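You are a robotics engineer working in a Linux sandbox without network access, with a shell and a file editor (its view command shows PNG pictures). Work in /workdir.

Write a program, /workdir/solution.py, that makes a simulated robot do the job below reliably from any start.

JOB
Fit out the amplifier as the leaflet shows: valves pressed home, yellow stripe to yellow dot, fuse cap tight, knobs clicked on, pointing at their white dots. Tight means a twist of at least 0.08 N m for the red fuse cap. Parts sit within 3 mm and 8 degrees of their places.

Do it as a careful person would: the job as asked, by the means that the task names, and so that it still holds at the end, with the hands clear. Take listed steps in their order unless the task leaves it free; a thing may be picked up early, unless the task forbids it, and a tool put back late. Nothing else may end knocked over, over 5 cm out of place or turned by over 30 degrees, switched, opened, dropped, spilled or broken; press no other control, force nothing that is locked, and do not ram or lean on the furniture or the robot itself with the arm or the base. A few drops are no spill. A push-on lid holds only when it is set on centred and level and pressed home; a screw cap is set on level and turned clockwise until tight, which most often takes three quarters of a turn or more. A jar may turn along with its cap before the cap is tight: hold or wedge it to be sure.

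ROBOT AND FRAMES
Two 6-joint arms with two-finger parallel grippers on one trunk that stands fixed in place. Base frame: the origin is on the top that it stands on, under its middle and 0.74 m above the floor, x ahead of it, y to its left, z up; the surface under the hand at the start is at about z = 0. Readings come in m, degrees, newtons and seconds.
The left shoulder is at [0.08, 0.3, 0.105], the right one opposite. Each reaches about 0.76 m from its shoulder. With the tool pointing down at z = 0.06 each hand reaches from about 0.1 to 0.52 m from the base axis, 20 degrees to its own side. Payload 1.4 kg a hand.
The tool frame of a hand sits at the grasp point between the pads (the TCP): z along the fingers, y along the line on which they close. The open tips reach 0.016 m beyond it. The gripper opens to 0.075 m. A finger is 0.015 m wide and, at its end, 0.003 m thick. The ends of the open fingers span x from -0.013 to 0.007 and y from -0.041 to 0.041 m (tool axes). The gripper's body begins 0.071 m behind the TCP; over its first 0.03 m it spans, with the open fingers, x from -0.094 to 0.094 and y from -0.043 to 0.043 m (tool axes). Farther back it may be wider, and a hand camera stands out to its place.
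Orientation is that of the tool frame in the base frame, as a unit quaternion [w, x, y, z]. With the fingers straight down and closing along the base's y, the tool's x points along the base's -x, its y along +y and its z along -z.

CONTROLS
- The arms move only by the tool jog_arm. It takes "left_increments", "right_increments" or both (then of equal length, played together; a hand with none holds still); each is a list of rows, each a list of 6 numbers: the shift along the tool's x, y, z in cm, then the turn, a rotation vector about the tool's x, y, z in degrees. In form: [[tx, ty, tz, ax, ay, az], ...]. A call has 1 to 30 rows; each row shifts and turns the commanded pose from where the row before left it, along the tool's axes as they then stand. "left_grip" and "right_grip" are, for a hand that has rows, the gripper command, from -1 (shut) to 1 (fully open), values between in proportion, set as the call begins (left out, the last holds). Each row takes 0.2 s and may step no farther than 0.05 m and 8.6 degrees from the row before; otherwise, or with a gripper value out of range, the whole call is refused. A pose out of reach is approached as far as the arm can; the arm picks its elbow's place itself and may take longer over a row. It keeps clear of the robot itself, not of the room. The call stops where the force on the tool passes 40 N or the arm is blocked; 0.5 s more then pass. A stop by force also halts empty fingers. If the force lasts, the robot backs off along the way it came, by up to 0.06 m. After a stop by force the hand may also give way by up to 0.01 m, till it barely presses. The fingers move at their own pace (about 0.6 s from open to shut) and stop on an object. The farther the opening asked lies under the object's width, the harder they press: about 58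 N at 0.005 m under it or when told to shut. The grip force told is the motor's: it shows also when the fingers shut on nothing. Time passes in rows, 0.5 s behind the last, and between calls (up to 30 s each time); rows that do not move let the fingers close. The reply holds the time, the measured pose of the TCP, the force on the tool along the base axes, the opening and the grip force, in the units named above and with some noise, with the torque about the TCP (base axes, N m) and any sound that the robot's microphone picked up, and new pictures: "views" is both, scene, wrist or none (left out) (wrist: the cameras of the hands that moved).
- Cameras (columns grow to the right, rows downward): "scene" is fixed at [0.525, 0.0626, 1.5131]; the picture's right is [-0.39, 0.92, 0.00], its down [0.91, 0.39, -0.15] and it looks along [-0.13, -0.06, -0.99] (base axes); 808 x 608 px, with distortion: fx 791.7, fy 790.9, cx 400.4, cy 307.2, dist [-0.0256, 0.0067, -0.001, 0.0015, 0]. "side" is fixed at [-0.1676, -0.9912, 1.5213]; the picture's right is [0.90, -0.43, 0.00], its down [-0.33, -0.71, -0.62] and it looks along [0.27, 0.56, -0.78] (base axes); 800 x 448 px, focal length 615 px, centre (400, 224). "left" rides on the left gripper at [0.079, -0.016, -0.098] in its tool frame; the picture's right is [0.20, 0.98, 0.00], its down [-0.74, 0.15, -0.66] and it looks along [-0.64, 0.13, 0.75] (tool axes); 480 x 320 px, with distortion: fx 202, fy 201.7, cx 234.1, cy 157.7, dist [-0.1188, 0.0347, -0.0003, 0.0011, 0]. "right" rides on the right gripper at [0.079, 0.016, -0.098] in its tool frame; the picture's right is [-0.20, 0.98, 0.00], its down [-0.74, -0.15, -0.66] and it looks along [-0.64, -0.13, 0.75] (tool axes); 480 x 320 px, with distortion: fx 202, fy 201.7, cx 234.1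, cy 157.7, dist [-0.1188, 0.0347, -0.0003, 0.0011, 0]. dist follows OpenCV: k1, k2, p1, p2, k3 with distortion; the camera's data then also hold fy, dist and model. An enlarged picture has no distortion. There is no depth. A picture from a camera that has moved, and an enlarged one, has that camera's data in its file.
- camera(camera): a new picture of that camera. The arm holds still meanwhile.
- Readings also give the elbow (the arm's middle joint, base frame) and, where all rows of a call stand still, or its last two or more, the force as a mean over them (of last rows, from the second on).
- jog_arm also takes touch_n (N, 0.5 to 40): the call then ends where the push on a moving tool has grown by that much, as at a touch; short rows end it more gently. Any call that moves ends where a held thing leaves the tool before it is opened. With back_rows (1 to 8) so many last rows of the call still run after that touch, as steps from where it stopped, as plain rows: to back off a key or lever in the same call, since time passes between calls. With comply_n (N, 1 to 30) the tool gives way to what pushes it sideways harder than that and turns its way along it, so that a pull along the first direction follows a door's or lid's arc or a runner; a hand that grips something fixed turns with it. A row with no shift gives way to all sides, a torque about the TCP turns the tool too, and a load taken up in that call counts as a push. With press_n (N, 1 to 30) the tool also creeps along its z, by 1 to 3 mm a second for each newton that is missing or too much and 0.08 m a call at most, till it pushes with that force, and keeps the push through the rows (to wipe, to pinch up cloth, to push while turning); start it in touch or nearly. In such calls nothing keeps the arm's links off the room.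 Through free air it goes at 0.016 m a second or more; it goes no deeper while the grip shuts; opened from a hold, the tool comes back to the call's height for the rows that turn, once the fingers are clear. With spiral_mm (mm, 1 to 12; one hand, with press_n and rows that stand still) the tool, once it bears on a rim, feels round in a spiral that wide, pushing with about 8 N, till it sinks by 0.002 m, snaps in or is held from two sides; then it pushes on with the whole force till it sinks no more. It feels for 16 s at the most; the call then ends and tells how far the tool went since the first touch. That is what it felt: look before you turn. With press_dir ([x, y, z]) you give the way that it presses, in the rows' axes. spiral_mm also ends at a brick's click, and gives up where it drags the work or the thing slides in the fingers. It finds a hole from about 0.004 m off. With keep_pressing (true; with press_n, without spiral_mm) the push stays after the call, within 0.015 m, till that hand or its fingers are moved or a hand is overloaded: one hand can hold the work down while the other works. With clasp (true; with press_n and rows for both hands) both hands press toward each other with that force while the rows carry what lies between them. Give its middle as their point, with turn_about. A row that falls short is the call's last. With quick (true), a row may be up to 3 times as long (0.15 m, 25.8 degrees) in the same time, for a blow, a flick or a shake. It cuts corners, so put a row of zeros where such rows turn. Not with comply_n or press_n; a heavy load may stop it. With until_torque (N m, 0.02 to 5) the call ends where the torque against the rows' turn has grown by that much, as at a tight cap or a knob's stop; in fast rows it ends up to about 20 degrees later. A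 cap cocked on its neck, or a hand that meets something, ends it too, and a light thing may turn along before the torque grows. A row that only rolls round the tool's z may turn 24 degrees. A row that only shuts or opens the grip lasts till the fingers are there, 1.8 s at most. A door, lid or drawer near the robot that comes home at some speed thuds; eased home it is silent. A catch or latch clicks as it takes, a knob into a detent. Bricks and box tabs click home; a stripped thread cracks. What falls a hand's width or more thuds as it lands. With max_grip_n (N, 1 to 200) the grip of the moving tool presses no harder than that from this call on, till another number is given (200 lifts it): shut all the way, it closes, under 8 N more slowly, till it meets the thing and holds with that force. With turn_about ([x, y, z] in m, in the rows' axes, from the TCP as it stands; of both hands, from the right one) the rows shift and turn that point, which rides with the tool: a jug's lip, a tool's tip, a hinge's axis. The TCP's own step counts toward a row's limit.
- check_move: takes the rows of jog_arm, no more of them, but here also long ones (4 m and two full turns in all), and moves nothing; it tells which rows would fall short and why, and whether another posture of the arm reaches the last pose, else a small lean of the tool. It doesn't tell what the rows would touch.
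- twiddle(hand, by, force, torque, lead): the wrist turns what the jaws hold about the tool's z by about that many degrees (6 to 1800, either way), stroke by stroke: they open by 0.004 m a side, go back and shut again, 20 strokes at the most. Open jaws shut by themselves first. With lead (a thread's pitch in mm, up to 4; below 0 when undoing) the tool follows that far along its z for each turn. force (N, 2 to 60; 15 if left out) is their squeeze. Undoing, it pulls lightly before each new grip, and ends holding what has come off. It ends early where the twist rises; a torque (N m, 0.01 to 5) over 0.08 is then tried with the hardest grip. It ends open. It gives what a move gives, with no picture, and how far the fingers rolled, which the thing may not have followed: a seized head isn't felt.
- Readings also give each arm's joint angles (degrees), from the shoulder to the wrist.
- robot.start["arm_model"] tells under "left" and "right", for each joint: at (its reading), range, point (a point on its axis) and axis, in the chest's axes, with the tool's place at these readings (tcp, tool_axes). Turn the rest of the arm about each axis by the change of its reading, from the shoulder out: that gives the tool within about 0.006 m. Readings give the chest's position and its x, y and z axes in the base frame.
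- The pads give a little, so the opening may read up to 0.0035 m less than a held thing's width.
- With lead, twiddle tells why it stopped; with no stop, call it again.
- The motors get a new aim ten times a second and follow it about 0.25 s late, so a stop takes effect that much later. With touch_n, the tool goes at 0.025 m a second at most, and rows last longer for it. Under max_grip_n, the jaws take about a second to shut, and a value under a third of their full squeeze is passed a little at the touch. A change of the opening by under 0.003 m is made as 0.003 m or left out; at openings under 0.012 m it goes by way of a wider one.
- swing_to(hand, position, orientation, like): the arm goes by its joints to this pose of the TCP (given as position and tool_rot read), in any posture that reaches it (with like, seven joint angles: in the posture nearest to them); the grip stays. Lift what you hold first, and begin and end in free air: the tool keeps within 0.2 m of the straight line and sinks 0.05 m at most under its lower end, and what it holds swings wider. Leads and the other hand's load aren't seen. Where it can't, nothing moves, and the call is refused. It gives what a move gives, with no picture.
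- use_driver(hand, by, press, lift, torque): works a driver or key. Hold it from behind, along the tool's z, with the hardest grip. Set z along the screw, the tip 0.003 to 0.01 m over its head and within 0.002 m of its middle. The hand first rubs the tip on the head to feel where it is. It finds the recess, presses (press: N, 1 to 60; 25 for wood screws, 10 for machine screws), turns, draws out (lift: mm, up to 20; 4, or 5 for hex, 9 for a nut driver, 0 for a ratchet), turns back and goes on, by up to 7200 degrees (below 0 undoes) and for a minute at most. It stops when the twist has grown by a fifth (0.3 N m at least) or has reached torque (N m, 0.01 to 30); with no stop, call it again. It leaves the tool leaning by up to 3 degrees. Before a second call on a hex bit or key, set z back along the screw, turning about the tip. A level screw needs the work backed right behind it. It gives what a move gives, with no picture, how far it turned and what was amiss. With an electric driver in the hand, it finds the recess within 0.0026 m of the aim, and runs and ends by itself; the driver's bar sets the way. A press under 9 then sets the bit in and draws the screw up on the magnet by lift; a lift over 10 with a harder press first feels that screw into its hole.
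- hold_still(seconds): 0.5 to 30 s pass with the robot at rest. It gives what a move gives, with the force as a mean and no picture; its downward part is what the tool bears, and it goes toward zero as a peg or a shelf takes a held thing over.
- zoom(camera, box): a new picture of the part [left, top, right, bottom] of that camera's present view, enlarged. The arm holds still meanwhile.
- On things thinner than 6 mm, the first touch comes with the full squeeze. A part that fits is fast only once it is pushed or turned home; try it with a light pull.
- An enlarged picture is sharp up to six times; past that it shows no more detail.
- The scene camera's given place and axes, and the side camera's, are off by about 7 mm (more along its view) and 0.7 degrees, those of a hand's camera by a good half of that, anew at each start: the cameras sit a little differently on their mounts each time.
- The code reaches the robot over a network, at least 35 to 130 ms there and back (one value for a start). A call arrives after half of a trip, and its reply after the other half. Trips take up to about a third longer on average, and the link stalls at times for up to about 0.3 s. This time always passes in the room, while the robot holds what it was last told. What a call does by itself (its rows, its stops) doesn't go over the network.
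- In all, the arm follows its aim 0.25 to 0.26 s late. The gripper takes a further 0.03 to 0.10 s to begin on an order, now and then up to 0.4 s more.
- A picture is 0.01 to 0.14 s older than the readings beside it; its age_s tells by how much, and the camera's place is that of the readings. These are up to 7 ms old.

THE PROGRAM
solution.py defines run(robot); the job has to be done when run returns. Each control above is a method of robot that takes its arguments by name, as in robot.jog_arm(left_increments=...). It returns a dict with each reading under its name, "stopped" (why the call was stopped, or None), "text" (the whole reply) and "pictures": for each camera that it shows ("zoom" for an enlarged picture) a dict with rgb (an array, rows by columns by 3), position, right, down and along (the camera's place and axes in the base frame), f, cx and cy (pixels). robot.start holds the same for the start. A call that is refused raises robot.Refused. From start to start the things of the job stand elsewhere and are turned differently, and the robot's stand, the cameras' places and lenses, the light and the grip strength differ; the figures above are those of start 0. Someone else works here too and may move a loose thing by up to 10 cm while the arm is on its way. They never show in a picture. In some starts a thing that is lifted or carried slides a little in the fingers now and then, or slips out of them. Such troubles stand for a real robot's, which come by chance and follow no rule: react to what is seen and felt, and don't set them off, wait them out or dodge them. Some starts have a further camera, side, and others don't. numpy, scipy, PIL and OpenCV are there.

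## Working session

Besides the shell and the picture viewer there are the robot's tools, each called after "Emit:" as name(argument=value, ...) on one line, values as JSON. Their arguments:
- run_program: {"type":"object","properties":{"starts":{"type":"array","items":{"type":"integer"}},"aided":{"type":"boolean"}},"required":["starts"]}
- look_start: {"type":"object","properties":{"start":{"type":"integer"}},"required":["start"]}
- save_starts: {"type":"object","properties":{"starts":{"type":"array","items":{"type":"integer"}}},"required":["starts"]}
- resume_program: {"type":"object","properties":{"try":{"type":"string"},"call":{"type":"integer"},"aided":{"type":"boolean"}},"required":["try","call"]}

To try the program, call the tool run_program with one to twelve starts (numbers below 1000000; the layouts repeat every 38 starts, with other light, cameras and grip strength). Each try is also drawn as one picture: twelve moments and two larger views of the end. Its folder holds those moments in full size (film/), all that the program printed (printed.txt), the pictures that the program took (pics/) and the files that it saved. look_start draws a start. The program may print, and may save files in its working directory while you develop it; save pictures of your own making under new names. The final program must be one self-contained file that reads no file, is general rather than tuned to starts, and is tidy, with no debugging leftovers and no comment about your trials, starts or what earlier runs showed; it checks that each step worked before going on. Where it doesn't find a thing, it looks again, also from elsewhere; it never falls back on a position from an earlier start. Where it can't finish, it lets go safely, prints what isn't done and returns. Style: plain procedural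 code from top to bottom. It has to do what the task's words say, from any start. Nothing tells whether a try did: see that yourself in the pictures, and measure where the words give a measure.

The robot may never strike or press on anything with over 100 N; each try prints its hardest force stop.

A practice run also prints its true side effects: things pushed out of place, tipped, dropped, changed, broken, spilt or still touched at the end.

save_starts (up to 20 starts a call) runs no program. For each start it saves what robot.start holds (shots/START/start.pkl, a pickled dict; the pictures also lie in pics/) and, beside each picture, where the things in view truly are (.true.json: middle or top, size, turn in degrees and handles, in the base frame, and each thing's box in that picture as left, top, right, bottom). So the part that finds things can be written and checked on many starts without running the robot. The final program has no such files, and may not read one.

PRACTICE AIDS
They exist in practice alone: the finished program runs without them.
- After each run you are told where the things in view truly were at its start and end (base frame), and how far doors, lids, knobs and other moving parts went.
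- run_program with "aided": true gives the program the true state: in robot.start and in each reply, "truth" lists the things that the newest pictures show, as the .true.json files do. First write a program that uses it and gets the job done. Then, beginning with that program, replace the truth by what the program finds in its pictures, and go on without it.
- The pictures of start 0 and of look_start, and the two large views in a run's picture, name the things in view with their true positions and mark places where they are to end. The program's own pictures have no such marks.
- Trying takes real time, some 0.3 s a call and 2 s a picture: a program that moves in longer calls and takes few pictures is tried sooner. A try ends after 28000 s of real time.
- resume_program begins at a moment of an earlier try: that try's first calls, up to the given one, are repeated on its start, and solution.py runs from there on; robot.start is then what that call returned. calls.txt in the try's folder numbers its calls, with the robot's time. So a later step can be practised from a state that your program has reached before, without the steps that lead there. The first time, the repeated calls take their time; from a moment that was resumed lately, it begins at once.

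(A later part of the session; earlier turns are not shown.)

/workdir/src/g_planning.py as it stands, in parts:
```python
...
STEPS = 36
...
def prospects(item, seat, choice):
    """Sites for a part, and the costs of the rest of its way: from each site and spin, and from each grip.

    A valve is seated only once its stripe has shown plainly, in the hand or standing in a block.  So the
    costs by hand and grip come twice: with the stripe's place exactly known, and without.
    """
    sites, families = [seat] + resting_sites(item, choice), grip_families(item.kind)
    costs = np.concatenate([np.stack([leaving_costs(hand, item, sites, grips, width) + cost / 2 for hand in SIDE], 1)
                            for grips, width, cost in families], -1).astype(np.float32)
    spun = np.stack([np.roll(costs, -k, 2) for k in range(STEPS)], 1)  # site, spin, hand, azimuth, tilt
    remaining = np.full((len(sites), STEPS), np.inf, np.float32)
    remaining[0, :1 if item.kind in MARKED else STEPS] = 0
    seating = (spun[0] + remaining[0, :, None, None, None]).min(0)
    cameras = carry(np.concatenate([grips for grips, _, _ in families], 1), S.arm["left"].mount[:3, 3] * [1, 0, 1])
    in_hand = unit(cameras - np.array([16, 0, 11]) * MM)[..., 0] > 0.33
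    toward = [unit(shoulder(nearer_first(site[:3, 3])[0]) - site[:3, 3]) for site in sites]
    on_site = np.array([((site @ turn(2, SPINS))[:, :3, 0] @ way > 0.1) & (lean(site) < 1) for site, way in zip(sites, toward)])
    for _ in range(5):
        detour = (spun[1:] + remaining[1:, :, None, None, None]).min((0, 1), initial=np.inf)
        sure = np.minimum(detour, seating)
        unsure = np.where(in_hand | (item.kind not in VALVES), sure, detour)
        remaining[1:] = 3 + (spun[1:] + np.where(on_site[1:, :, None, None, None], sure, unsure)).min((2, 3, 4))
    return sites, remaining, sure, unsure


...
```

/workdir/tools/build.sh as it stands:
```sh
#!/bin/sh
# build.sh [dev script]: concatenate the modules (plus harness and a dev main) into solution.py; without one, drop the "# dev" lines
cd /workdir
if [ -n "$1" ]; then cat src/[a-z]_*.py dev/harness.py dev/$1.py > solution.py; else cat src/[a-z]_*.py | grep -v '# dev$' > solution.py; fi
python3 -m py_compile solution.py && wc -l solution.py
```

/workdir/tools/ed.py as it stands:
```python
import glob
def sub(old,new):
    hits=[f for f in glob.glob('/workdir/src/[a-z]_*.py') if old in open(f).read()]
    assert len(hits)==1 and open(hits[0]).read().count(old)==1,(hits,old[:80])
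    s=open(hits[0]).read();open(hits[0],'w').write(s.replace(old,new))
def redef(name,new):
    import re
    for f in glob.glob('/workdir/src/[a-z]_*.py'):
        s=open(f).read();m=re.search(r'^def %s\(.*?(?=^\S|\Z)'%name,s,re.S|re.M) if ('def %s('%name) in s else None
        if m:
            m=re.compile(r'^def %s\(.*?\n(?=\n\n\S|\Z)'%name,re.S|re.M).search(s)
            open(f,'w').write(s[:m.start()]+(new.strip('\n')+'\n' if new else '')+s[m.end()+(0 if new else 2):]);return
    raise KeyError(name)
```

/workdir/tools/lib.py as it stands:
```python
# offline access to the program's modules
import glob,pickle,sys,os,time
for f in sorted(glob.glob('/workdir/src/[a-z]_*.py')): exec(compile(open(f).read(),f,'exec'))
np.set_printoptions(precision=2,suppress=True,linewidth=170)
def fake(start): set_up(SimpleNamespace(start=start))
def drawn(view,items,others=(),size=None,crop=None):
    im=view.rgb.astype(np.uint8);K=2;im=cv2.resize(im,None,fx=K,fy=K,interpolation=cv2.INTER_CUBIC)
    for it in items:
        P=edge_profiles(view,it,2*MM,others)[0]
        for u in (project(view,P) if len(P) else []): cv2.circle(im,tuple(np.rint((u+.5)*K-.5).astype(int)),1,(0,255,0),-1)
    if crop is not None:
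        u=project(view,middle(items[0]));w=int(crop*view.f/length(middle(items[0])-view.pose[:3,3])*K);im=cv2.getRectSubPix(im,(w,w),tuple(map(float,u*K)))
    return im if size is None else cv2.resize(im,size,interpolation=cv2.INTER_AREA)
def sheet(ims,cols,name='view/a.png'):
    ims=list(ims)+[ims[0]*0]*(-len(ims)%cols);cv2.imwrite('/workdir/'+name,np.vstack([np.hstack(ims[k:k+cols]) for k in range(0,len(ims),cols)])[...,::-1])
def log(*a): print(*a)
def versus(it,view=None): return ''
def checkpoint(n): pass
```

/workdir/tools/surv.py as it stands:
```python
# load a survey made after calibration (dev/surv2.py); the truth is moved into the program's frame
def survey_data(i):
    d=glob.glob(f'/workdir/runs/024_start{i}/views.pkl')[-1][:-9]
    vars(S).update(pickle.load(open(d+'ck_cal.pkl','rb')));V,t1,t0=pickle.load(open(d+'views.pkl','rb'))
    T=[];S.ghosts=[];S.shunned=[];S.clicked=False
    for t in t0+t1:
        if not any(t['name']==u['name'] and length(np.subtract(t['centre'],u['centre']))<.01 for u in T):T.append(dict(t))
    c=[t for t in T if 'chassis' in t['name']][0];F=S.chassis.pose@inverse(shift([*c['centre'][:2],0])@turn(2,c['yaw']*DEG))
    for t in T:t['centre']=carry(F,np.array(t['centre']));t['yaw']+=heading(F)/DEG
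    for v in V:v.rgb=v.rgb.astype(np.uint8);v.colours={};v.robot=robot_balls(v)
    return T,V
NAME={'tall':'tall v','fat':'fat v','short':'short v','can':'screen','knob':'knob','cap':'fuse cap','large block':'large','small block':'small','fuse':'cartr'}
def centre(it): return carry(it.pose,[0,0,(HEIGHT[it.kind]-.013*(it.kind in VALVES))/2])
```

```bash
cd /workdir && export OMP_NUM_THREADS=1 OPENBLAS_NUM_THREADS=1 && python3 - <<'E'
exec(open('tools/ed.py').read())
sub('''    spun = np.stack([np.roll(costs, -k, 2) for k in range(STEPS)], 1)  # site, spin, hand, azimuth, tilt
''','''    doubled = np.concatenate([costs, costs], 2)
    spun = [doubled[:, :, k:k + STEPS] for k in range(STEPS)]  # spin, site, hand, azimuth, tilt
''')
sub('''    seating = (spun[0] + remaining[0, :, None, None, None]).min(0)
''','''    seating = np.min([some[0] + rest for some, rest in zip(spun, remaining[0])], 0)
''')
sub('''        detour = (spun[1:] + remaining[1:, :, None, None, None]).min((0, 1), initial=np.inf)
''','''        detour = np.min([(some[1:] + rest[1:, None, None, None]).min(0, initial=np.inf) for some, rest in zip(spun, remaining.T)], 0)
''')
sub('''        remaining[1:] = 3 + (spun[1:] + np.where(on_site[1:, :, None, None, None], sure, unsure)).min((2, 3, 4))
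''','''        for spin, some in enumerate(spun):
            remaining[1:, spin] = 3 + (some[1:] + np.where(on_site[1:, spin, None, None, None], sure, unsure)).min((1, 2, 3))
''')
E
cat tools/t_mem.py; python3 tools/t_mem.py 41
```

```text
import resource,tracemalloc
exec(open('/workdir/tools/lib.py').read());exec(open('/workdir/tools/surv.py').read())
def closer(views,item): return max(views[1:],key=lambda v:-np.abs(project(v,middle(item))/v.size-.5).max())
rss=lambda:resource.getrusage(0).ru_maxrss//1024
T,z=survey_data(int(sys.argv[1]));tracemalloc.start()
for a in S.arm.values(): a.aim=a.joints
def M(n,f):
    tracemalloc.reset_peak();t=time.time();r=f();print(n,[v>>20 for v in tracemalloc.get_traced_memory()],rss(),'%.1fs'%(time.time()-t));return r
M('pattern',lambda:socket_pattern(z[0], shift([0.4, 0, 0]), 0.4, np.arange(0, 360, 2) * DEG));M('leaf',lambda:find_leaflet(z[0]))
M('blocks',lambda:find(z,HOLES,.4));M('parts',lambda:find(z,PARTS,.5));M('holes',lambda:find_in_holes(z));M('steep',lambda:find(z,PARTS,.38,True));M('clutter',lambda:map_clutter(z[0]))
print(' '.join('%s%d'%(it.kind[:2],it.score*100) for it in S.things if hasattr(it,'score')))
M('viewpoints',lambda:viewpoints('left',np.array([.3,.2,0]),(.2,.3),1,30000))
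it=[i for i in S.things if i.kind=='tall'][0];seat=S.chassis.pose@seats()[0][1]
M('plan',lambda:plan(it,seat));M('prosp',lambda:prospects(it,seat,2))
pattern [0, 24] 141 0.2s
leaf [3, 14] 141 0.2s
blocks [18, 58] 182 3.4s
parts [37, 77] 205 23.2s
holes [37, 44] 205 0.6s
steep [37, 37] 205 0.0s
clutter [40, 68] 218 0.6s
sm79 la66 ca57 kn69 ca54 kn68 kn68 ca68 fu66 sh64 ta60 ta60 ta59 fa57 sh63 ta53
viewpoints [40, 85] 219 0.1s
plan [40, 45] 219 5.9s
prosp [40, 46] 219 18.4s
```

```bash
cd /workdir && export OMP_NUM_THREADS=1 OPENBLAS_NUM_THREADS=1 && tools/build.sh full && timeout 400 python3 tools/dry.py 38 | tail -5; free -m; du -sh runs; df -h /workdir | tail -1
```

```text
2308 solution.py
robot time 1153 calls 634 cpu 74
               total        used        free      shared  buff/cache   available
Mem:            3984         367        3412          13         436        3617
Swap:              0           0           0
5.4G	runs
/dev/vda        252G  7.9G   74G  10% /
```

Emit:
run_program(starts=[50,51,52,53,54,55,56,57,58,59,60,61], aided=true)

```text
start 50: the program ran to its end; ended at 761 s after 523 calls; force stops 0; side effects: none; picture: runs/036_start50/film.png
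truly, at the start (base frame, m): amplifier chassis middle [0.476, 0.043, 0.052], turned -173.0 degrees; screening can middle [0.231, -0.066, 0.04], turned -78.0 degrees; screening can middle [0.166, -0.077, 0.04], turned 171.0 degrees; cartridge fuse middle [0.447, -0.311, 0.02], turned -75.0 degrees; tall valve middle [0.188, 0.298, 0.015], turned 72.0 degrees; tall valve middle [0.36, 0.219, 0.057], turned -90.0 degrees; tall valve middle [0.491, 0.387, 0.015], turned -70.0 degrees; tall valve middle [0.539, 0.297, 0.015], turned -95.0 degrees; fat valve middle [0.43, 0.219, 0.062], turned -90.0 degrees; short valve middle [0.29, 0.219, 0.041], turned -90.0 degrees; short valve middle [0.404, -0.152, 0.016], turned 86.0 degrees; red fuse cap middle [0.225, -0.256, 0.013], turned 13.0 degrees; cream knob middle [0.28, -0.162, 0.009], turned 25.0 degrees; cream knob middle [0.33, -0.136, 0.009], turned -149.0 degrees; cream knob middle [0.256, -0.34, 0.009], turned 122.0 degrees; large valve block middle [0.36, 0.252, 0.009], turned -90.0 degrees
truly, at the end (base frame, m): amplifier chassis middle [0.476, 0.043, 0.052], turned -173.0 degrees; screening can middle [0.231, -0.066, 0.04], turned -78.0 degrees; screening can middle [0.166, -0.077, 0.04], turned 171.0 degrees; tall valve middle [0.188, 0.298, 0.015], turned 72.0 degrees; tall valve middle [0.354, 0.224, 0.057], turned 178.0 degrees; tall valve middle [0.491, 0.387, 0.015], turned -70.0 degrees; tall valve middle [0.539, 0.297, 0.015], turned -95.0 degrees; fat valve middle [0.429, 0.219, 0.062], turned -90.0 degrees; short valve middle [0.289, 0.219, 0.041], turned -90.0 degrees; short valve middle [0.404, -0.152, 0.016], turned 86.0 degrees; red fuse cap middle [0.225, -0.256, 0.013], turned 13.0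 degrees; cream knob middle [0.28, -0.162, 0.009], turned 25.0 degrees; cream knob middle [0.33, -0.136, 0.009], turned -149.0 degrees; cream knob middle [0.256, -0.34, 0.009], turned 122.0 degrees
GAVE UP no grip takes the tall valve to its seat

start 51: the program did not end by itself; ended at 211 s after 125 calls; force stops 0; side effects: none; picture: runs/036_start51/film.png
truly, at the start (base frame, m): amplifier chassis middle [0.352, -0.345, 0.052], turned -88.0 degrees; screening can middle [0.121, -0.51, 0.04], turned -93.0 degrees; screening can middle [0.342, -0.689, 0.04], turned 47.0 degrees; cartridge fuse middle [0.434, -0.643, 0.02], turned -95.0 degrees; tall valve middle [0.242, 0.016, 0.015], turned 84.0 degrees; tall valve middle [0.36, -0.131, 0.057], turned -90.0 degrees; tall valve middle [0.372, 0.019, 0.015], turned -41.0 degrees; tall valve middle [0.465, 0.04, 0.015], turned 153.0 degrees; fat valve middle [0.548, -0.104, 0.023], turned 169.0 degrees; short valve middle [0.138, -0.195, 0.016], turned 180.0 degrees; short valve middle [0.383, -0.61, 0.018], turned 175.0 degrees; red fuse cap middle [0.199, -0.634, 0.013], turned 89.0 degrees; cream knob middle [0.28, -0.573, 0.009], turned -63.0 degrees; cream knob middle [0.106, -0.415, 0.009], turned -143.0 degrees; cream knob middle [0.116, -0.593, 0.009], turned -36.0 degrees; black key middle [0.416, 0.293, 0.017], turned -90.0 degrees
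truly, at the end (base frame, m): amplifier chassis middle [0.352, -0.345, 0.052], turned -88.0 degrees; screening can middle [0.121, -0.51, 0.04], turned -93.0 degrees; screening can middle [0.342, -0.689, 0.04], turned 47.0 degrees; tall valve middle [0.242, 0.016, 0.015], turned 84.0 degrees; tall valve middle [0.36, -0.131, 0.057], turned -90.0 degrees; tall valve middle [0.372, 0.019, 0.015], turned -41.0 degrees; tall valve middle [0.465, 0.04, 0.015], turned 153.0 degrees; fat valve middle [0.548, -0.104, 0.023], turned 169.0 degrees; short valve middle [0.138, -0.195, 0.016], turned 180.0 degrees; short valve middle [0.383, -0.61, 0.018], turned 175.0 degrees; red fuse cap middle [0.199, -0.634, 0.013], turned 89.0 degrees; cream knob middle [0.28, -0.573, 0.009], turned -63.0 degrees; cream knob middle [0.106, -0.415, 0.009], turned -143.0 degrees; cream knob middle [0.116, -0.593, 0.009], turned -36.0 degrees; small valve block middle [0.437, -0.61, 0.009], turned -95.0 degrees; key stop rail middle [0.21, 0.49, 0.007], turned -90.0 degrees

start 52: the program ran to its end; ended at 2402 s after 1463 calls; force stops 1, the hardest at 40 N; side effects: none; picture: runs/036_start52/film.png
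truly, at the start (base frame, m): amplifier chassis middle [0.38, -0.056, 0.052], turned -87.0 degrees; screening can middle [0.492, -0.286, 0.04], turned -20.0 degrees; screening can middle [0.288, -0.417, 0.04], turned 62.0 degrees; cartridge fuse middle [0.42, -0.368, 0.02], turned -86.0 degrees; tall valve middle [0.298, 0.338, 0.015], turned 126.0 degrees; tall valve middle [0.36, 0.169, 0.057], turned -90.0 degrees; tall valve middle [0.36, 0.235, 0.057], turned -90.0 degrees; tall valve middle [0.483, 0.313, 0.015], turned -94.0 degrees; fat valve middle [0.586, 0.119, 0.023], turned 150.0 degrees; short valve middle [0.29, 0.169, 0.041], turned -90.0 degrees; short valve middle [0.415, -0.309, 0.041], turned -86.0 degrees; red fuse cap middle [0.346, -0.332, 0.013], turned -59.0 degrees; cream knob middle [0.137, -0.236, 0.009], turned -160.0 degrees; cream knob middle [0.215, -0.185, 0.009], turned -49.0 degrees; cream knob middle [0.211, -0.323, 0.009], turned 9.0 degrees; small valve block middle [0.417, -0.335, 0.009], turned -86.0 degrees
truly, at the end (base frame, m): amplifier chassis middle [0.38, -0.056, 0.052], turned -87.0 degrees; screening can middle [0.317, 0.066, 0.092], turned -10.0 degrees; screening can middle [0.319, 0.002, 0.092], turned 85.0 degrees; tall valve middle [0.387, -0.047, 0.105], turned -86.0 degrees; tall valve middle [0.382, 0.069, 0.105], turned -87.0 degrees; tall valve middle [0.384, 0.011, 0.105], turned -88.0 degrees; tall valve middle [0.389, -0.105, 0.105], turned -88.0 degrees; fat valve middle [0.392, -0.173, 0.111], turned -87.0 degrees; short valve middle [0.32, 0.001, 0.089], turned -85.0 degrees; short valve middle [0.317, 0.065, 0.089], turned -91.0 degrees; red fuse cap middle [0.323, -0.054, 0.076], turned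 5.0 degrees; cream knob middle [0.232, 0.705, 0.012], turned 78.0 degrees; cream knob middle [0.325, -0.102, 0.065], turned -87.0 degrees; cream knob middle [0.327, -0.143, 0.065], turned -88.0 degrees; small valve block middle [0.417, -0.335, 0.009], turned -86.0 degrees; brass thumb nut middle [0.212, 0.62, 0.008], turned -90.0 degrees
^^^^^^^^^^^^^^^^^^^^^^^^^^^^^^^^^^^^^^^^^^^^^^^^^
  File "solution.py", line 2255, in call
    if S.reply['t'] > LIMIT if hasattr(S, 'reply') else 0: raise RuntimeError('time limit')
                                                           ^^^^^^^^^^^^^^^^^^^^^^^^^^^^^^^^
RuntimeError: time limit

start 53: the program ran to its end; ended at 2400 s after 1593 calls; force stops 0; side effects: none; picture: runs/036_start53/film.png
truly, at the start (base frame, m): amplifier chassis middle [0.5, 0.193, 0.052], turned 180.0 degrees; screening can middle [0.247, 0.085, 0.04], turned 150.0 degrees; screening can middle [0.486, -0.229, 0.04], turned 103.0 degrees; cartridge fuse middle [0.384, -0.106, 0.02], turned -120.0 degrees; tall valve middle [0.238, 0.512, 0.015], turned -52.0 degrees; tall valve middle [0.339, 0.368, 0.057], turned -90.0 degrees; tall valve middle [0.512, 0.533, 0.015], turned -149.0 degrees; tall valve middle [0.628, 0.412, 0.015], turned 58.0 degrees; fat valve middle [0.538, 0.361, 0.023], turned -47.0 degrees; short valve middle [0.269, 0.367, 0.041], turned -90.0 degrees; short valve middle [0.504, -0.112, 0.016], turned 3.0 degrees; red fuse cap middle [0.262, -0.068, 0.013], turned 97.0 degrees; cream knob middle [0.314, -0.039, 0.009], turned 49.0 degrees; cream knob middle [0.184, 0.105, 0.009], turned -96.0 degrees; cream knob middle [0.207, -0.108, 0.009], turned 176.0 degrees; large valve block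 middle [0.339, 0.401, 0.009], turned -90.0 degrees
truly, at the end (base frame, m): amplifier chassis middle [0.5, 0.193, 0.052], turned 180.0 degrees; screening can middle [0.625, 0.249, 0.092], turned -108.0 degrees; screening can middle [0.486, -0.229, 0.04], turned 103.0 degrees; tall valve middle [0.566, 0.184, 0.105], turned 175.0 degrees; tall valve middle [0.624, 0.184, 0.105], turned -179.0 degrees; tall valve middle [0.508, 0.186, 0.105], turned 172.0 degrees; tall valve middle [0.45, 0.186, 0.105], turned 180.0 degrees; fat valve middle [0.382, 0.187, 0.111], turned 177.0 degrees; short valve middle [0.625, 0.249, 0.089], turned 175.0 degrees; short valve middle [0.561, 0.25, 0.089], turned 178.0 degrees; red fuse cap middle [0.262, -0.068, 0.013], turned 97.0 degrees; cream knob middle [0.314, -0.039, 0.009], turned 49.0 degrees; cream knob middle [0.184, 0.105, 0.009], turned -96.0 degrees; cream knob middle [0.207, -0.108, 0.009], turned 176.0 degrees; small valve block middle [0.4, -0.077, 0.009], turned -120.0 degrees; leaflet middle [0.639, -0.17, 0.133], turned -90.0 degrees
^^^^^^^^^^^^^^^^^^^^^^^^^^^^^^^^^^^^^^^^^^^^^^^^^
  File "solution.py", line 2255, in call
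    if S.reply['t'] > LIMIT if hasattr(S, 'reply') else 0: raise RuntimeError('time limit')
                                                           ^^^^^^^^^^^^^^^^^^^^^^^^^^^^^^^^
RuntimeError: time limit

start 54: the program ran to its end; ended at 625 s after 385 calls; force stops 0; side effects: va tall2 is still touched; picture: runs/036_start54/film.png
truly, at the start (base frame, m): amplifier chassis middle [0.317, 0.062, 0.052], turned -173.0 degrees; screening can middle [0.097, -0.149, 0.04], turned -11.0 degrees; screening can middle [0.506, -0.194, 0.04], turned 4.0 degrees; cartridge fuse middle [0.426, -0.222, 0.02], turned -77.0 degrees; tall valve middle [0.219, 0.433, 0.015], turned 72.0 degrees; tall valve middle [0.352, 0.254, 0.057], turned -90.0 degrees; tall valve middle [0.376, 0.43, 0.015], turned 133.0 degrees; tall valve middle [0.602, 0.353, 0.015], turned 127.0 degrees; fat valve middle [0.58, 0.187, 0.023], turned 158.0 degrees; short valve middle [0.282, 0.254, 0.041], turned -90.0 degrees; short valve middle [0.413, -0.163, 0.041], turned -77.0 degrees; red fuse cap middle [0.312, -0.3, 0.013], turned -4.0 degrees; cream knob middle [0.261, -0.182, 0.009], turned 120.0 degrees; cream knob middle [0.088, -0.054, 0.009], turned -37.0 degrees; cream knob middle [0.237, -0.243, 0.009], turned 97.0 degrees; large valve block middle [0.352, 0.287, 0.009], turned -90.0 degrees
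truly, at the end (base frame, m): amplifier chassis middle [0.317, 0.062, 0.052], turned -173.0 degrees; screening can middle [0.097, -0.149, 0.04], turned -11.0 degrees; screening can middle [0.506, -0.194, 0.04], turned 4.0 degrees; cartridge fuse middle [0.426, -0.222, 0.02], turned -77.0 degrees; tall valve middle [0.384, 0.064, 0.105], turned -173.0 degrees; tall valve middle [0.441, 0.07, 0.105], turned -173.0 degrees; tall valve middle [-0.075, 0.494, 0.177], turned -61.0 degrees; tall valve middle [0.18, 0.388, 0.016], turned 34.0 degrees; fat valve middle [0.58, 0.187, 0.023], turned 158.0 degrees; short valve middle [0.282, 0.254, 0.041], turned -90.0 degrees; short valve middle [0.413, -0.163, 0.041], turned -77.0 degrees; red fuse cap middle [0.312, -0.3, 0.013], turned -4.0 degrees; cream knob middle [0.261, -0.182, 0.009], turned 120.0 degrees; cream knob middle [0.088, -0.054, 0.009], turned -37.0 degrees; cream knob middle [0.237, -0.243, 0.009], turned 97.0 degrees; brass thumb nut middle [0.212, 0.72, 0.008], turned -90.0 degrees
GAVE UP there is no place for the tall valve
there is no place for the tall valve
there is no place for the tall valve
there is no place for the tall valve
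there is no place for the tall valve

start 55: the program ran to its end; ended at 1486 s after 989 calls; force stops 0; side effects: none; picture: runs/036_start55/film.png
truly, at the start (base frame, m): amplifier chassis middle [0.381, 0.137, 0.052], turned -91.0 degrees; screening can middle [0.455, -0.229, 0.04], turned 14.0 degrees; screening can middle [0.156, 0.091, 0.04], turned -47.0 degrees; cartridge fuse middle [0.43, -0.143, 0.02], turned -54.0 degrees; tall valve middle [0.183, 0.462, 0.057], turned -103.0 degrees; tall valve middle [0.236, 0.382, 0.057], turned -103.0 degrees; tall valve middle [0.251, 0.447, 0.057], turned -103.0 degrees; tall valve middle [0.545, 0.477, 0.015], turned -108.0 degrees; fat valve middle [0.574, 0.324, 0.023], turned 105.0 degrees; short valve middle [0.168, 0.398, 0.041], turned -103.0 degrees; short valve middle [0.492, -0.091, 0.016], turned 138.0 degrees; red fuse cap middle [0.375, -0.261, 0.013], turned -38.0 degrees; cream knob middle [0.299, -0.112, 0.009], turned 95.0 degrees; cream knob middle [0.215, 0.026, 0.009], turned -8.0 degrees; cream knob middle [0.213, -0.04, 0.009], turned -80.0 degrees; small valve block middle [0.41, -0.116, 0.009], turned -54.0 degrees
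truly, at the end (base frame, m): amplifier chassis middle [0.381, 0.137, 0.052], turned -91.0 degrees; screening can middle [0.326, 0.262, 0.092], turned 27.0 degrees; screening can middle [0.325, 0.197, 0.092], turned 48.0 degrees; tall valve middle [0.39, 0.203, 0.105], turned -90.0 degrees; tall valve middle [0.389, 0.145, 0.105], turned -96.0 degrees; tall valve middle [0.39, 0.261, 0.105], turned -91.0 degrees; tall valve middle [0.388, 0.087, 0.105], turned -90.0 degrees; fat valve middle [0.388, 0.019, 0.111], turned -91.0 degrees; short valve middle [0.325, 0.262, 0.089], turned -91.0 degrees; short valve middle [0.325, 0.198, 0.089], turned -90.0 degrees; red fuse cap middle [0.325, 0.142, 0.076], turned 33.0 degrees; cream knob middle [0.323, 0.012, 0.065], turned -91.0 degrees; cream knob middle [0.324, 0.094, 0.065], turned -89.0 degrees; cream knob middle [0.324, 0.053, 0.065], turned -90.0 degrees; large valve block middle [0.244, 0.414, 0.009], turned -103.0 degrees

start 56: the program ran to its end; ended at 1206 s after 712 calls; force stops 1, the hardest at 40 N; side effects: none; picture: runs/036_start56/film.png
truly, at the start (base frame, m): amplifier chassis middle [0.361, 0.133, 0.052], turned 180.0 degrees; screening can middle [0.134, -0.122, 0.04], turned -120.0 degrees; screening can middle [0.459, -0.247, 0.04], turned -144.0 degrees; cartridge fuse middle [0.411, -0.093, 0.02], turned -98.0 degrees; tall valve middle [0.255, 0.451, 0.015], turned 42.0 degrees; tall valve middle [0.36, 0.319, 0.057], turned -90.0 degrees; tall valve middle [0.36, 0.385, 0.057], turned -90.0 degrees; tall valve middle [0.463, 0.465, 0.015], turned 50.0 degrees; fat valve middle [0.529, 0.371, 0.021], turned -1.0 degrees; short valve middle [0.304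, 0.276, 0.016], turned -56.0 degrees; short valve middle [0.477, -0.057, 0.016], turned 35.0 degrees; red fuse cap middle [0.381, -0.181, 0.013], turned -177.0 degrees; cream knob middle [0.291, -0.094, 0.009], turned 99.0 degrees; cream knob middle [0.273, -0.031, 0.009], turned -122.0 degrees; cream knob middle [0.215, -0.038, 0.009], turned -37.0 degrees; large valve block middle [0.36, 0.352, 0.009], turned -90.0 degrees
truly, at the end (base frame, m): amplifier chassis middle [0.361, 0.133, 0.052], turned 180.0 degrees; screening can middle [0.134, -0.122, 0.04], turned -120.0 degrees; screening can middle [0.459, -0.247, 0.04], turned -144.0 degrees; cartridge fuse middle [0.41, -0.093, 0.02], turned -97.0 degrees; tall valve middle [0.369, 0.127, 0.105], turned 173.0 degrees; tall valve middle [0.485, 0.125, 0.105], turned -179.0 degrees; tall valve middle [0.427, 0.125, 0.105], turned -179.0 degrees; tall valve middle [0.311, 0.127, 0.105], turned 180.0 degrees; fat valve middle [0.243, 0.125, 0.111], turned -179.0 degrees; short valve middle [0.304, 0.276, 0.016], turned -56.0 degrees; short valve middle [0.485, 0.19, 0.089], turned -179.0 degrees; red fuse cap middle [0.381, -0.181, 0.013], turned -177.0 degrees; cream knob middle [0.291, -0.094, 0.009], turned 99.0 degrees; cream knob middle [0.273, -0.031, 0.009], turned -122.0 degrees; cream knob middle [0.215, -0.038, 0.009], turned -37.0 degrees; brass thumb nut middle [0.212, 0.77, 0.008], turned -90.0 degrees
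GAVE UP no short valve can be reached

start 57: the program ran to its end; ended at 1518 s after 970 calls; force stops 0; side effects: none; picture: runs/036_start57/film.png
truly, at the start (base frame, m): amplifier chassis middle [0.39, 0.147, 0.052], turned -87.0 degrees; screening can middle [0.148, -0.12, 0.04], turned 146.0 degrees; screening can middle [0.218, 0.12, 0.04], turned 65.0 degrees; cartridge fuse middle [0.408, -0.195, 0.02], turned -75.0 degrees; tall valve middle [0.161, 0.438, 0.015], turned 133.0 degrees; tall valve middle [0.36, 0.369, 0.057], turned -90.0 degrees; tall valve middle [0.31, 0.546, 0.015], turned -94.0 degrees; tall valve middle [0.589, 0.462, 0.015], turned 63.0 degrees; fat valve middle [0.43, 0.369, 0.062], turned -90.0 degrees; short valve middle [0.29, 0.369, 0.041], turned -90.0 degrees; short valve middle [0.396, -0.067, 0.016], turned -37.0 degrees; red fuse cap middle [0.23, -0.199, 0.013], turned 33.0 degrees; cream knob middle [0.201, 0.05, 0.009], turned -178.0 degrees; cream knob middle [0.334, -0.065, 0.009], turned 2.0 degrees; cream knob middle [0.284, -0.102, 0.009], turned -113.0 degrees; large valve block middle [0.36, 0.402, 0.009], turned -90.0 degrees
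truly, at the end (base frame, m): amplifier chassis middle [0.39, 0.147, 0.052], turned -87.0 degrees; screening can middle [0.329, 0.268, 0.092], turned -100.0 degrees; screening can middle [0.33, 0.205, 0.092], turned 37.0 degrees; tall valve middle [0.398, 0.155, 0.105], turned -89.0 degrees; tall valve middle [0.392, 0.271, 0.105], turned -88.0 degrees; tall valve middle [0.395, 0.213, 0.105], turned -87.0 degrees; tall valve middle [0.401, 0.097, 0.105], turned -88.0 degrees; fat valve middle [0.404, 0.029, 0.111], turned -86.0 degrees; short valve middle [0.328, 0.268, 0.089], turned -88.0 degrees; short valve middle [0.331, 0.204, 0.089], turned -87.0 degrees; red fuse cap middle [0.333, 0.148, 0.076], turned 20.0 degrees; cream knob middle [0.339, 0.018, 0.065], turned -89.0 degrees; cream knob middle [0.335, 0.1, 0.065], turned -87.0 degrees; cream knob middle [0.337, 0.059, 0.065], turned -86.0 degrees

start 58: the program ran to its end; ended at 1590 s after 1033 calls; force stops 0; side effects: none; picture: runs/036_start58/film.png
truly, at the start (base frame, m): amplifier chassis middle [0.335, -0.01, 0.052], turned -90.0 degrees; screening can middle [0.14, -0.06, 0.04], turned 38.0 degrees; screening can middle [0.208, -0.389, 0.04], turned -28.0 degrees; cartridge fuse middle [0.338, -0.333, 0.02], turned -82.0 degrees; tall valve middle [0.314, 0.38, 0.015], turned 51.0 degrees; tall valve middle [0.31, 0.219, 0.057], turned -90.0 degrees; tall valve middle [0.31, 0.285, 0.057], turned -90.0 degrees; tall valve middle [0.513, 0.24, 0.015], turned -134.0 degrees; fat valve middle [0.488, 0.085, 0.023], turned 163.0 degrees; short valve middle [0.24, 0.219, 0.041], turned -90.0 degrees; short valve middle [0.419, -0.242, 0.016], turned -52.0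 degrees; red fuse cap middle [0.162, -0.301, 0.013], turned 134.0 degrees; cream knob middle [0.309, -0.211, 0.009], turned -92.0 degrees; cream knob middle [0.244, -0.222, 0.009], turned 94.0 degrees; cream knob middle [0.11, -0.159, 0.009], turned 86.0 degrees; small valve block middle [0.334, -0.3, 0.009], turned -82.0 degrees
truly, at the end (base frame, m): amplifier chassis middle [0.335, -0.01, 0.052], turned -90.0 degrees; screening can middle [0.277, 0.114, 0.092], turned 160.0 degrees; screening can middle [0.278, 0.051, 0.092], turned 29.0 degrees; tall valve middle [0.343, -0.002, 0.105], turned -90.0 degrees; tall valve middle [0.342, 0.056, 0.105], turned -90.0 degrees; tall valve middle [0.343, 0.114, 0.105], turned -90.0 degrees; tall valve middle [0.342, -0.06, 0.105], turned -90.0 degrees; fat valve middle [0.342, -0.128, 0.11], turned -89.0 degrees; short valve middle [0.278, 0.114, 0.089], turned -90.0 degrees; short valve middle [0.278, 0.05, 0.089], turned -90.0 degrees; red fuse cap middle [0.278, -0.006, 0.076], turned 15.0 degrees; cream knob middle [0.278, -0.054, 0.065], turned -90.0 degrees; cream knob middle [0.278, -0.095, 0.065], turned -91.0 degrees; cream knob middle [0.278, -0.136, 0.065], turned -89.0 degrees; brass thumb nut middle [0.162, 0.67, 0.008], turned -90.0 degrees

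start 59: the program ran to its end; ended at 1544 s after 1084 calls; force stops 1, the hardest at 40 N; side effects: none; picture: runs/036_start59/film.png
truly, at the start (base frame, m): amplifier chassis middle [0.373, 0.129, 0.052], turned -88.0 degrees; screening can middle [0.087, -0.099, 0.04], turned -133.0 degrees; screening can middle [0.277, -0.275, 0.04], turned -128.0 degrees; cartridge fuse middle [0.38, -0.17, 0.02], turned -94.0 degrees; tall valve middle [0.202, 0.478, 0.015], turned 83.0 degrees; tall valve middle [0.29, 0.363, 0.057], turned -93.0 degrees; tall valve middle [0.293, 0.429, 0.057], turned -93.0 degrees; tall valve middle [0.504, 0.527, 0.015], turned -141.0 degrees; fat valve middle [0.618, 0.345, 0.023], turned 132.0 degrees; short valve middle [0.22, 0.367, 0.041], turned -93.0 degrees; short valve middle [0.383, -0.11, 0.041], turned -94.0 degrees; red fuse cap middle [0.242, -0.12, 0.013], turned 22.0 degrees; cream knob middle [0.19, -0.05, 0.009], turned -61.0 degrees; cream knob middle [0.219, 0.01, 0.009], turned 12.0 degrees; cream knob middle [0.105, 0.0, 0.009], turned -61.0 degrees; small valve block middle [0.382, -0.137, 0.009], turned -94.0 degrees
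truly, at the end (base frame, m): amplifier chassis middle [0.373, 0.129, 0.052], turned -88.0 degrees; screening can middle [0.311, 0.251, 0.092], turned -30.0 degrees; screening can middle [0.313, 0.187, 0.092], turned 1.0 degrees; tall valve middle [0.381, 0.08, 0.105], turned -88.0 degrees; tall valve middle [0.376, 0.253, 0.105], turned -88.0 degrees; tall valve middle [0.378, 0.195, 0.105], turned -88.0 degrees; tall valve middle [0.38, 0.137, 0.105], turned -89.0 degrees; fat valve middle [0.383, 0.012, 0.111], turned -87.0 degrees; short valve middle [0.314, 0.188, 0.089], turned -90.0 degrees; short valve middle [0.312, 0.252, 0.089], turned -88.0 degrees; red fuse cap middle [0.315, 0.132, 0.076], turned 64.0 degrees; cream knob middle [0.317, 0.084, 0.065], turned -86.0 degrees; cream knob middle [0.319, 0.002, 0.065], turned -87.0 degrees; cream knob middle [0.318, 0.043, 0.065], turned -86.0 degrees; large valve block middle [0.291, 0.396, 0.009], turned -93.0 degrees

start 60: the program ran to its end; ended at 849 s after 443 calls; force stops 0; side effects: none; picture: runs/036_start60/film.png
truly, at the start (base frame, m): amplifier chassis middle [0.335, -0.01, 0.052], turned -90.0 degrees; screening can middle [0.426, -0.387, 0.04], turned -165.0 degrees; screening can middle [0.186, -0.392, 0.04], turned 179.0 degrees; cartridge fuse middle [0.367, -0.29, 0.02], turned -75.0 degrees; tall valve middle [0.24, 0.285, 0.057], turned -90.0 degrees; tall valve middle [0.354, 0.17, 0.051], turned 81.0 degrees; tall valve middle [0.293, 0.366, 0.015], turned 46.0 degrees; tall valve middle [0.514, 0.338, 0.015], turned 40.0 degrees; fat valve middle [0.517, 0.189, 0.023], turned 161.0 degrees; short valve middle [0.24, 0.219, 0.041], turned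 -90.0 degrees; short valve middle [0.351, -0.232, 0.041], turned -75.0 degrees; red fuse cap middle [0.182, -0.264, 0.013], turned 74.0 degrees; cream knob middle [0.25, -0.227, 0.009], turned -75.0 degrees; cream knob middle [0.11, -0.193, 0.009], turned 153.0 degrees; cream knob middle [0.171, -0.161, 0.009], turned 8.0 degrees; small valve block middle [0.358, -0.258, 0.009], turned -75.0 degrees
truly, at the end (base frame, m): amplifier chassis middle [0.335, -0.01, 0.052], turned -90.0 degrees; screening can middle [0.426, -0.387, 0.04], turned -165.0 degrees; screening can middle [0.186, -0.392, 0.04], turned 179.0 degrees; cartridge fuse middle [0.367, -0.29, 0.02], turned -75.0 degrees; tall valve middle [0.343, 0.114, 0.105], turned -91.0 degrees; tall valve middle [0.288, 0.173, 0.016], turned 91.0 degrees; tall valve middle [0.341, -0.002, 0.105], turned -86.0 degrees; tall valve middle [0.343, 0.056, 0.105], turned -90.0 degrees; fat valve middle [0.517, 0.189, 0.023], turned 161.0 degrees; short valve middle [0.239, 0.219, 0.041], turned -90.0 degrees; short valve middle [0.351, -0.232, 0.041], turned -75.0 degrees; red fuse cap middle [0.182, -0.264, 0.013], turned 74.0 degrees; cream knob middle [0.25, -0.227, 0.009], turned -75.0 degrees; cream knob middle [0.11, -0.193, 0.009], turned 153.0 degrees; cream knob middle [0.171, -0.161, 0.009], turned 8.0 degrees; brass thumb nut middle [0.162, 0.67, 0.008], turned -90.0 degrees
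GAVE UP no tall valve can be reached

start 61: the program ran to its end; ended at 1967 s after 1033 calls; force stops 0; side effects: none; picture: runs/036_start61/film.png
truly, at the start (base frame, m): amplifier chassis middle [0.375, -0.157, 0.052], turned -92.0 degrees; screening can middle [0.453, -0.541, 0.04], turned 107.0 degrees; screening can middle [0.202, -0.112, 0.04], turned -57.0 degrees; tall valve middle [0.1, 0.113, 0.015], turned 109.0 degrees; tall valve middle [0.275, 0.093, 0.057], turned -76.0 degrees; tall valve middle [0.258, 0.157, 0.057], turned -76.0 degrees; tall valve middle [0.546, 0.186, 0.015], turned 141.0 degrees; fat valve middle [0.442, 0.139, 0.023], turned -77.0 degrees; short valve middle [0.207, 0.076, 0.041], turned -76.0 degrees; short valve middle [0.464, -0.415, 0.016], turned -93.0 degrees; red fuse cap middle [0.386, -0.53, 0.013], turned -13.0 degrees; cream knob middle [0.303, -0.408, 0.009], turned 51.0 degrees; cream knob middle [0.224, -0.291, 0.009], turned -158.0 degrees; cream knob middle [0.243, -0.461, 0.009], turned -58.0 degrees; white f key middle [0.39, 0.316, 0.011], turned -90.0 degrees; black key middle [0.416, 0.359, 0.017], turned -90.0 degrees
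truly, at the end (base frame, m): amplifier chassis middle [0.375, -0.157, 0.052], turned -92.0 degrees; screening can middle [0.32, -0.095, 0.092], turned -140.0 degrees; screening can middle [0.323, -0.031, 0.092], turned -93.0 degrees; tall valve middle [0.38, -0.207, 0.105], turned -92.0 degrees; tall valve middle [0.387, -0.033, 0.105], turned -92.0 degrees; tall valve middle [0.385, -0.091, 0.105], turned -90.0 degrees; tall valve middle [0.383, -0.149, 0.105], turned -100.0 degrees; fat valve middle [0.377, -0.275, 0.111], turned -96.0 degrees; short valve middle [0.323, -0.031, 0.089], turned -90.0 degrees; short valve middle [0.32, -0.095, 0.089], turned -91.0 degrees; red fuse cap middle [0.318, -0.151, 0.076], turned 132.0 degrees; cream knob middle [0.316, -0.199, 0.065], turned -95.0 degrees; cream knob middle [0.315, -0.24, 0.065], turned -92.0 degrees; cream knob middle [0.313, -0.281, 0.065], turned -91.0 degrees; brass thumb nut middle [0.212, 0.52, 0.008], turned -90.0 degrees; key stop rail middle [0.21, 0.69, 0.007], turned -90.0 degrees
```

```bash
cd /workdir; for s in 50 54 60; do echo; echo == $s; tools/brief.sh 036_start$s | cut -c1-400; done; dmesg 2>/dev/null | tail -3; tail -3 runs/036_start51/log.txt; cat runs/036_start51/printed.txt | tail -3
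```

```text
== 50
 scan:s-kn i:ta2.63e i:ta2.68e i:ta2.62u i:fa1.65e i:ta1.68e i:sh1.70e i:ca1.60u i:ca1.60u i:kn1.69e i:sh2.59e i:kn1.66e i:ca1.75u i:fu1.62u scan:s- i:kn1.63e
175 tall l c2.2 L0e g45/38 t273 r.72 h.68 >z66 g43 h.70 f-1.1 T17 s9
   228 !! jog_arm stopped in row 19 left hand: the arm was blocked; the commanded pose is now the measured one None
   229 stop the left arm stopped: stopped in row 19 left hand: the arm was blocked; the commanded pose is now False
   231 !! jog_arm stopped in row 30 left hand: the arm was blocked; the commanded pose is now the measured one None
   232 stop the left arm stopped: stopped in row 30 left hand: the arm was blocked; the commanded pose is now False
   234 !! jog_arm stopped in row 30 left hand: the arm was blocked; the commanded pose is now the measured one None
   235 stop the left arm stopped: stopped in row 30 left hand: the arm was blocked; the commanded pose is now False
   236 SETBACK the tall valve does not snap home scan:s- >z18 g41 h.73 b.41 T1
256 tall l c2.4 L0e g45/66 t469 r.66 h.65 >z18 g43 h.65 b.39 T1
282 tall l c2.4 L0e g45/66 t498 r.66 h.66 >z18 g43 h.66 b.38 T1
311 tall l c2.4 L0e g45/66 t527 r.66 h.66 >z18 g43 h.66 b.38 T1
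335 tall l c2.4 L0e g45/66 t552 r.67 h.64 >z18 g43 h.64 b.38 T1
360 tall l c2.4 L0e g45/66 t579 r.67 h.66 >z18 g42 h.66 b.37 T1
381 tall l c2.4 L0e g45/66 t603 r.67 h.66 >z18 g43 h.66 b.38 T1
403 tall l c2.4 L0e g45/66 t626 r.66 h.68 >z18 g43 h.68 b.39 T1
429 tall l c2.4 L0e g45/66 t653 r.65 h.66 >z18 g43 h.66 b.39 T1
451 tall l c2.4 L0e g45/66 t678 r.66 h.69 >z18 g42 h.68 b.39 T1
473 tall l c2.4 L0e g45/66 t703 r.66 h.68 >z18 g43 h.67 b.38 T1
496 tall l c2.4 L0e g45/66 t728 r.66 h.66
   511 GAVE UP no grip takes the tall valve to its seat >z18 g43 h.66 b.37 T1
   523 END t 760.60 cpu 101.66 {'jog_arm': 355, 576, 'zoom': 162, 216, 'swing_to': 6, 4}

== 54
 scan:s- i:ta2.68u i:ta2.67e i:ta2.62e i:ta1.68e i:sh1.68e i:fa2.61e i:kn1.71e i:ca1.71u i:sh1.69e i:kn1.65e i:ca1.64u i:fu1.61u i:kn1.67e i:ca1.77u
148 tall l c0.4 L0e g20/38 t254 r.71 h.73 >z66 g18 h.62 f-0.4 T1 s9 s20! OK.70 dz0.7 sp-0.
183 tall l c4.7 L90u g67/52 t304 r.72 h.80 >z18 g68 h.73 b.53 T1 i:ta2.62e
210 tall l c0.4 L0e g20/52 t351 r.70 h.68 >z66 g19 h.68 f-0.9 T3 s9 s20 s25! OK.71 dz0.3 sp0.
250 tall l c9.4 L91e g120/50 t406 r.73
   267 !! jog_arm stopped in row 3 left hand: the held thing left the tool; the commanded pose is now the measured one None
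   268 SETBACK the left arm stopped: stopped in row 3 left hand: the held thing left the tool; the commanded pose is now the measured one
   269 LOST tall scan:s- i:ta2.66e
303 tall l c9.4 L91e g120/50 t463 r.72 h.75 >z17.1 L92 g120 h.75 i:ta2.57e
334 tall l c7.7 L92e g78/66 t523 r.76 h.77
   353 SETBACK there is no place for the tall valve scan:s-
   363 SETBACK there is no place for the tall valve scan:s-
   372 SETBACK there is no place for the tall valve scan:s-
   381 SETBACK there is no place for the tall valve
   381 GAVE UP there is no place for the tall valve
   385 END t 624.90 cpu 176.43 {'jog_arm': 218, 593, 'zoom': 156, 130, 'swing_to': 11, 5}

== 60
 scan:s- i:ta2.63u i:ta2.62u i:ta2.65e i:ta4.32u i:sh1.70e i:fa2.66e i:kn1.68e i:kn1.64e i:kn1.67e i:sh1.68e i:ca1.79u i:fu1.64u i:ca1.63u i:ca1.67u
154 tall l c0.1 L0e g10/38 t336 r.72 h.68 >z66 g9 h.72 f-0. T1 s9 s20! OK.71 dz-0.4 sp0.
187 tall l c9.2 L92u g90/11 t385 r.70 h.67 >z17.1 L92 g89 h.66 i:ta2.65e
211 tall l c5.6 L91e g67/54 t449 r.71 h.78 >z18 g68 h.76 b.40 T1 i:ta1.67e
239 tall l c0.1 L0e g10/38 t505 r.54 h.65 >z66 g10 h.65 f-0.2 T1 s9 s20 s25! OK.69 dz0.8 sp-0.
271 tall l c5.4 L93u g67/54 t557 r.71 h.77 >z18 g67 h.68 b.09
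   290 SETBACK the large block is not where it was
   300 gone tall 0.19 2.59 | err [380.2 102.4 -94.] lean 85/1 scan:s- i:ta2.55e >z18 g63 h.70 b.33 T1 i:ta2.69u
334 tall l c3.3 L0u g0/38 t681 r.69 h.68 >z18 g1 h.67 b.45 T1 i:ta1.71e
371 tall l c0.3 L0e g10/38 t745 r.67 h.66 >z66 g10 h.72 f-0.4 T1 s9 s20 s25! OK.66 dz1.2 sp0.
   413 SETBACK no tall valve can be reached scan:s-
   422 SETBACK no tall valve can be reached scan:s-
   429 SETBACK no tall valve can be reached scan:s-
   436 SETBACK no tall valve can be reached scan:s-
   443 SETBACK no tall valve can be reached
   443 GAVE UP no tall valve can be reached
   443 END t 832.00 cpu 149.31 {'jog_arm': 274, 500, 'zoom': 166, 327, 'swing_to': 3, 2}
[115] inspect fat 2 [(0.55)] 0.56 exact ((0.93), (0.37), 7) | err [-3.5  0.5  0. ] lean 97/98
[119] inspect knob 1 [(0.58)] 0.58 exact ((1.04), (0.45), -53) | err [-0.2  0.  -0. ] lean 0/0 spin 1
[123] inspect can 1 [(0.62)] 0.62 unseen 0 | err [ 3.6 -2.5 -0.5] lean 0/0
```

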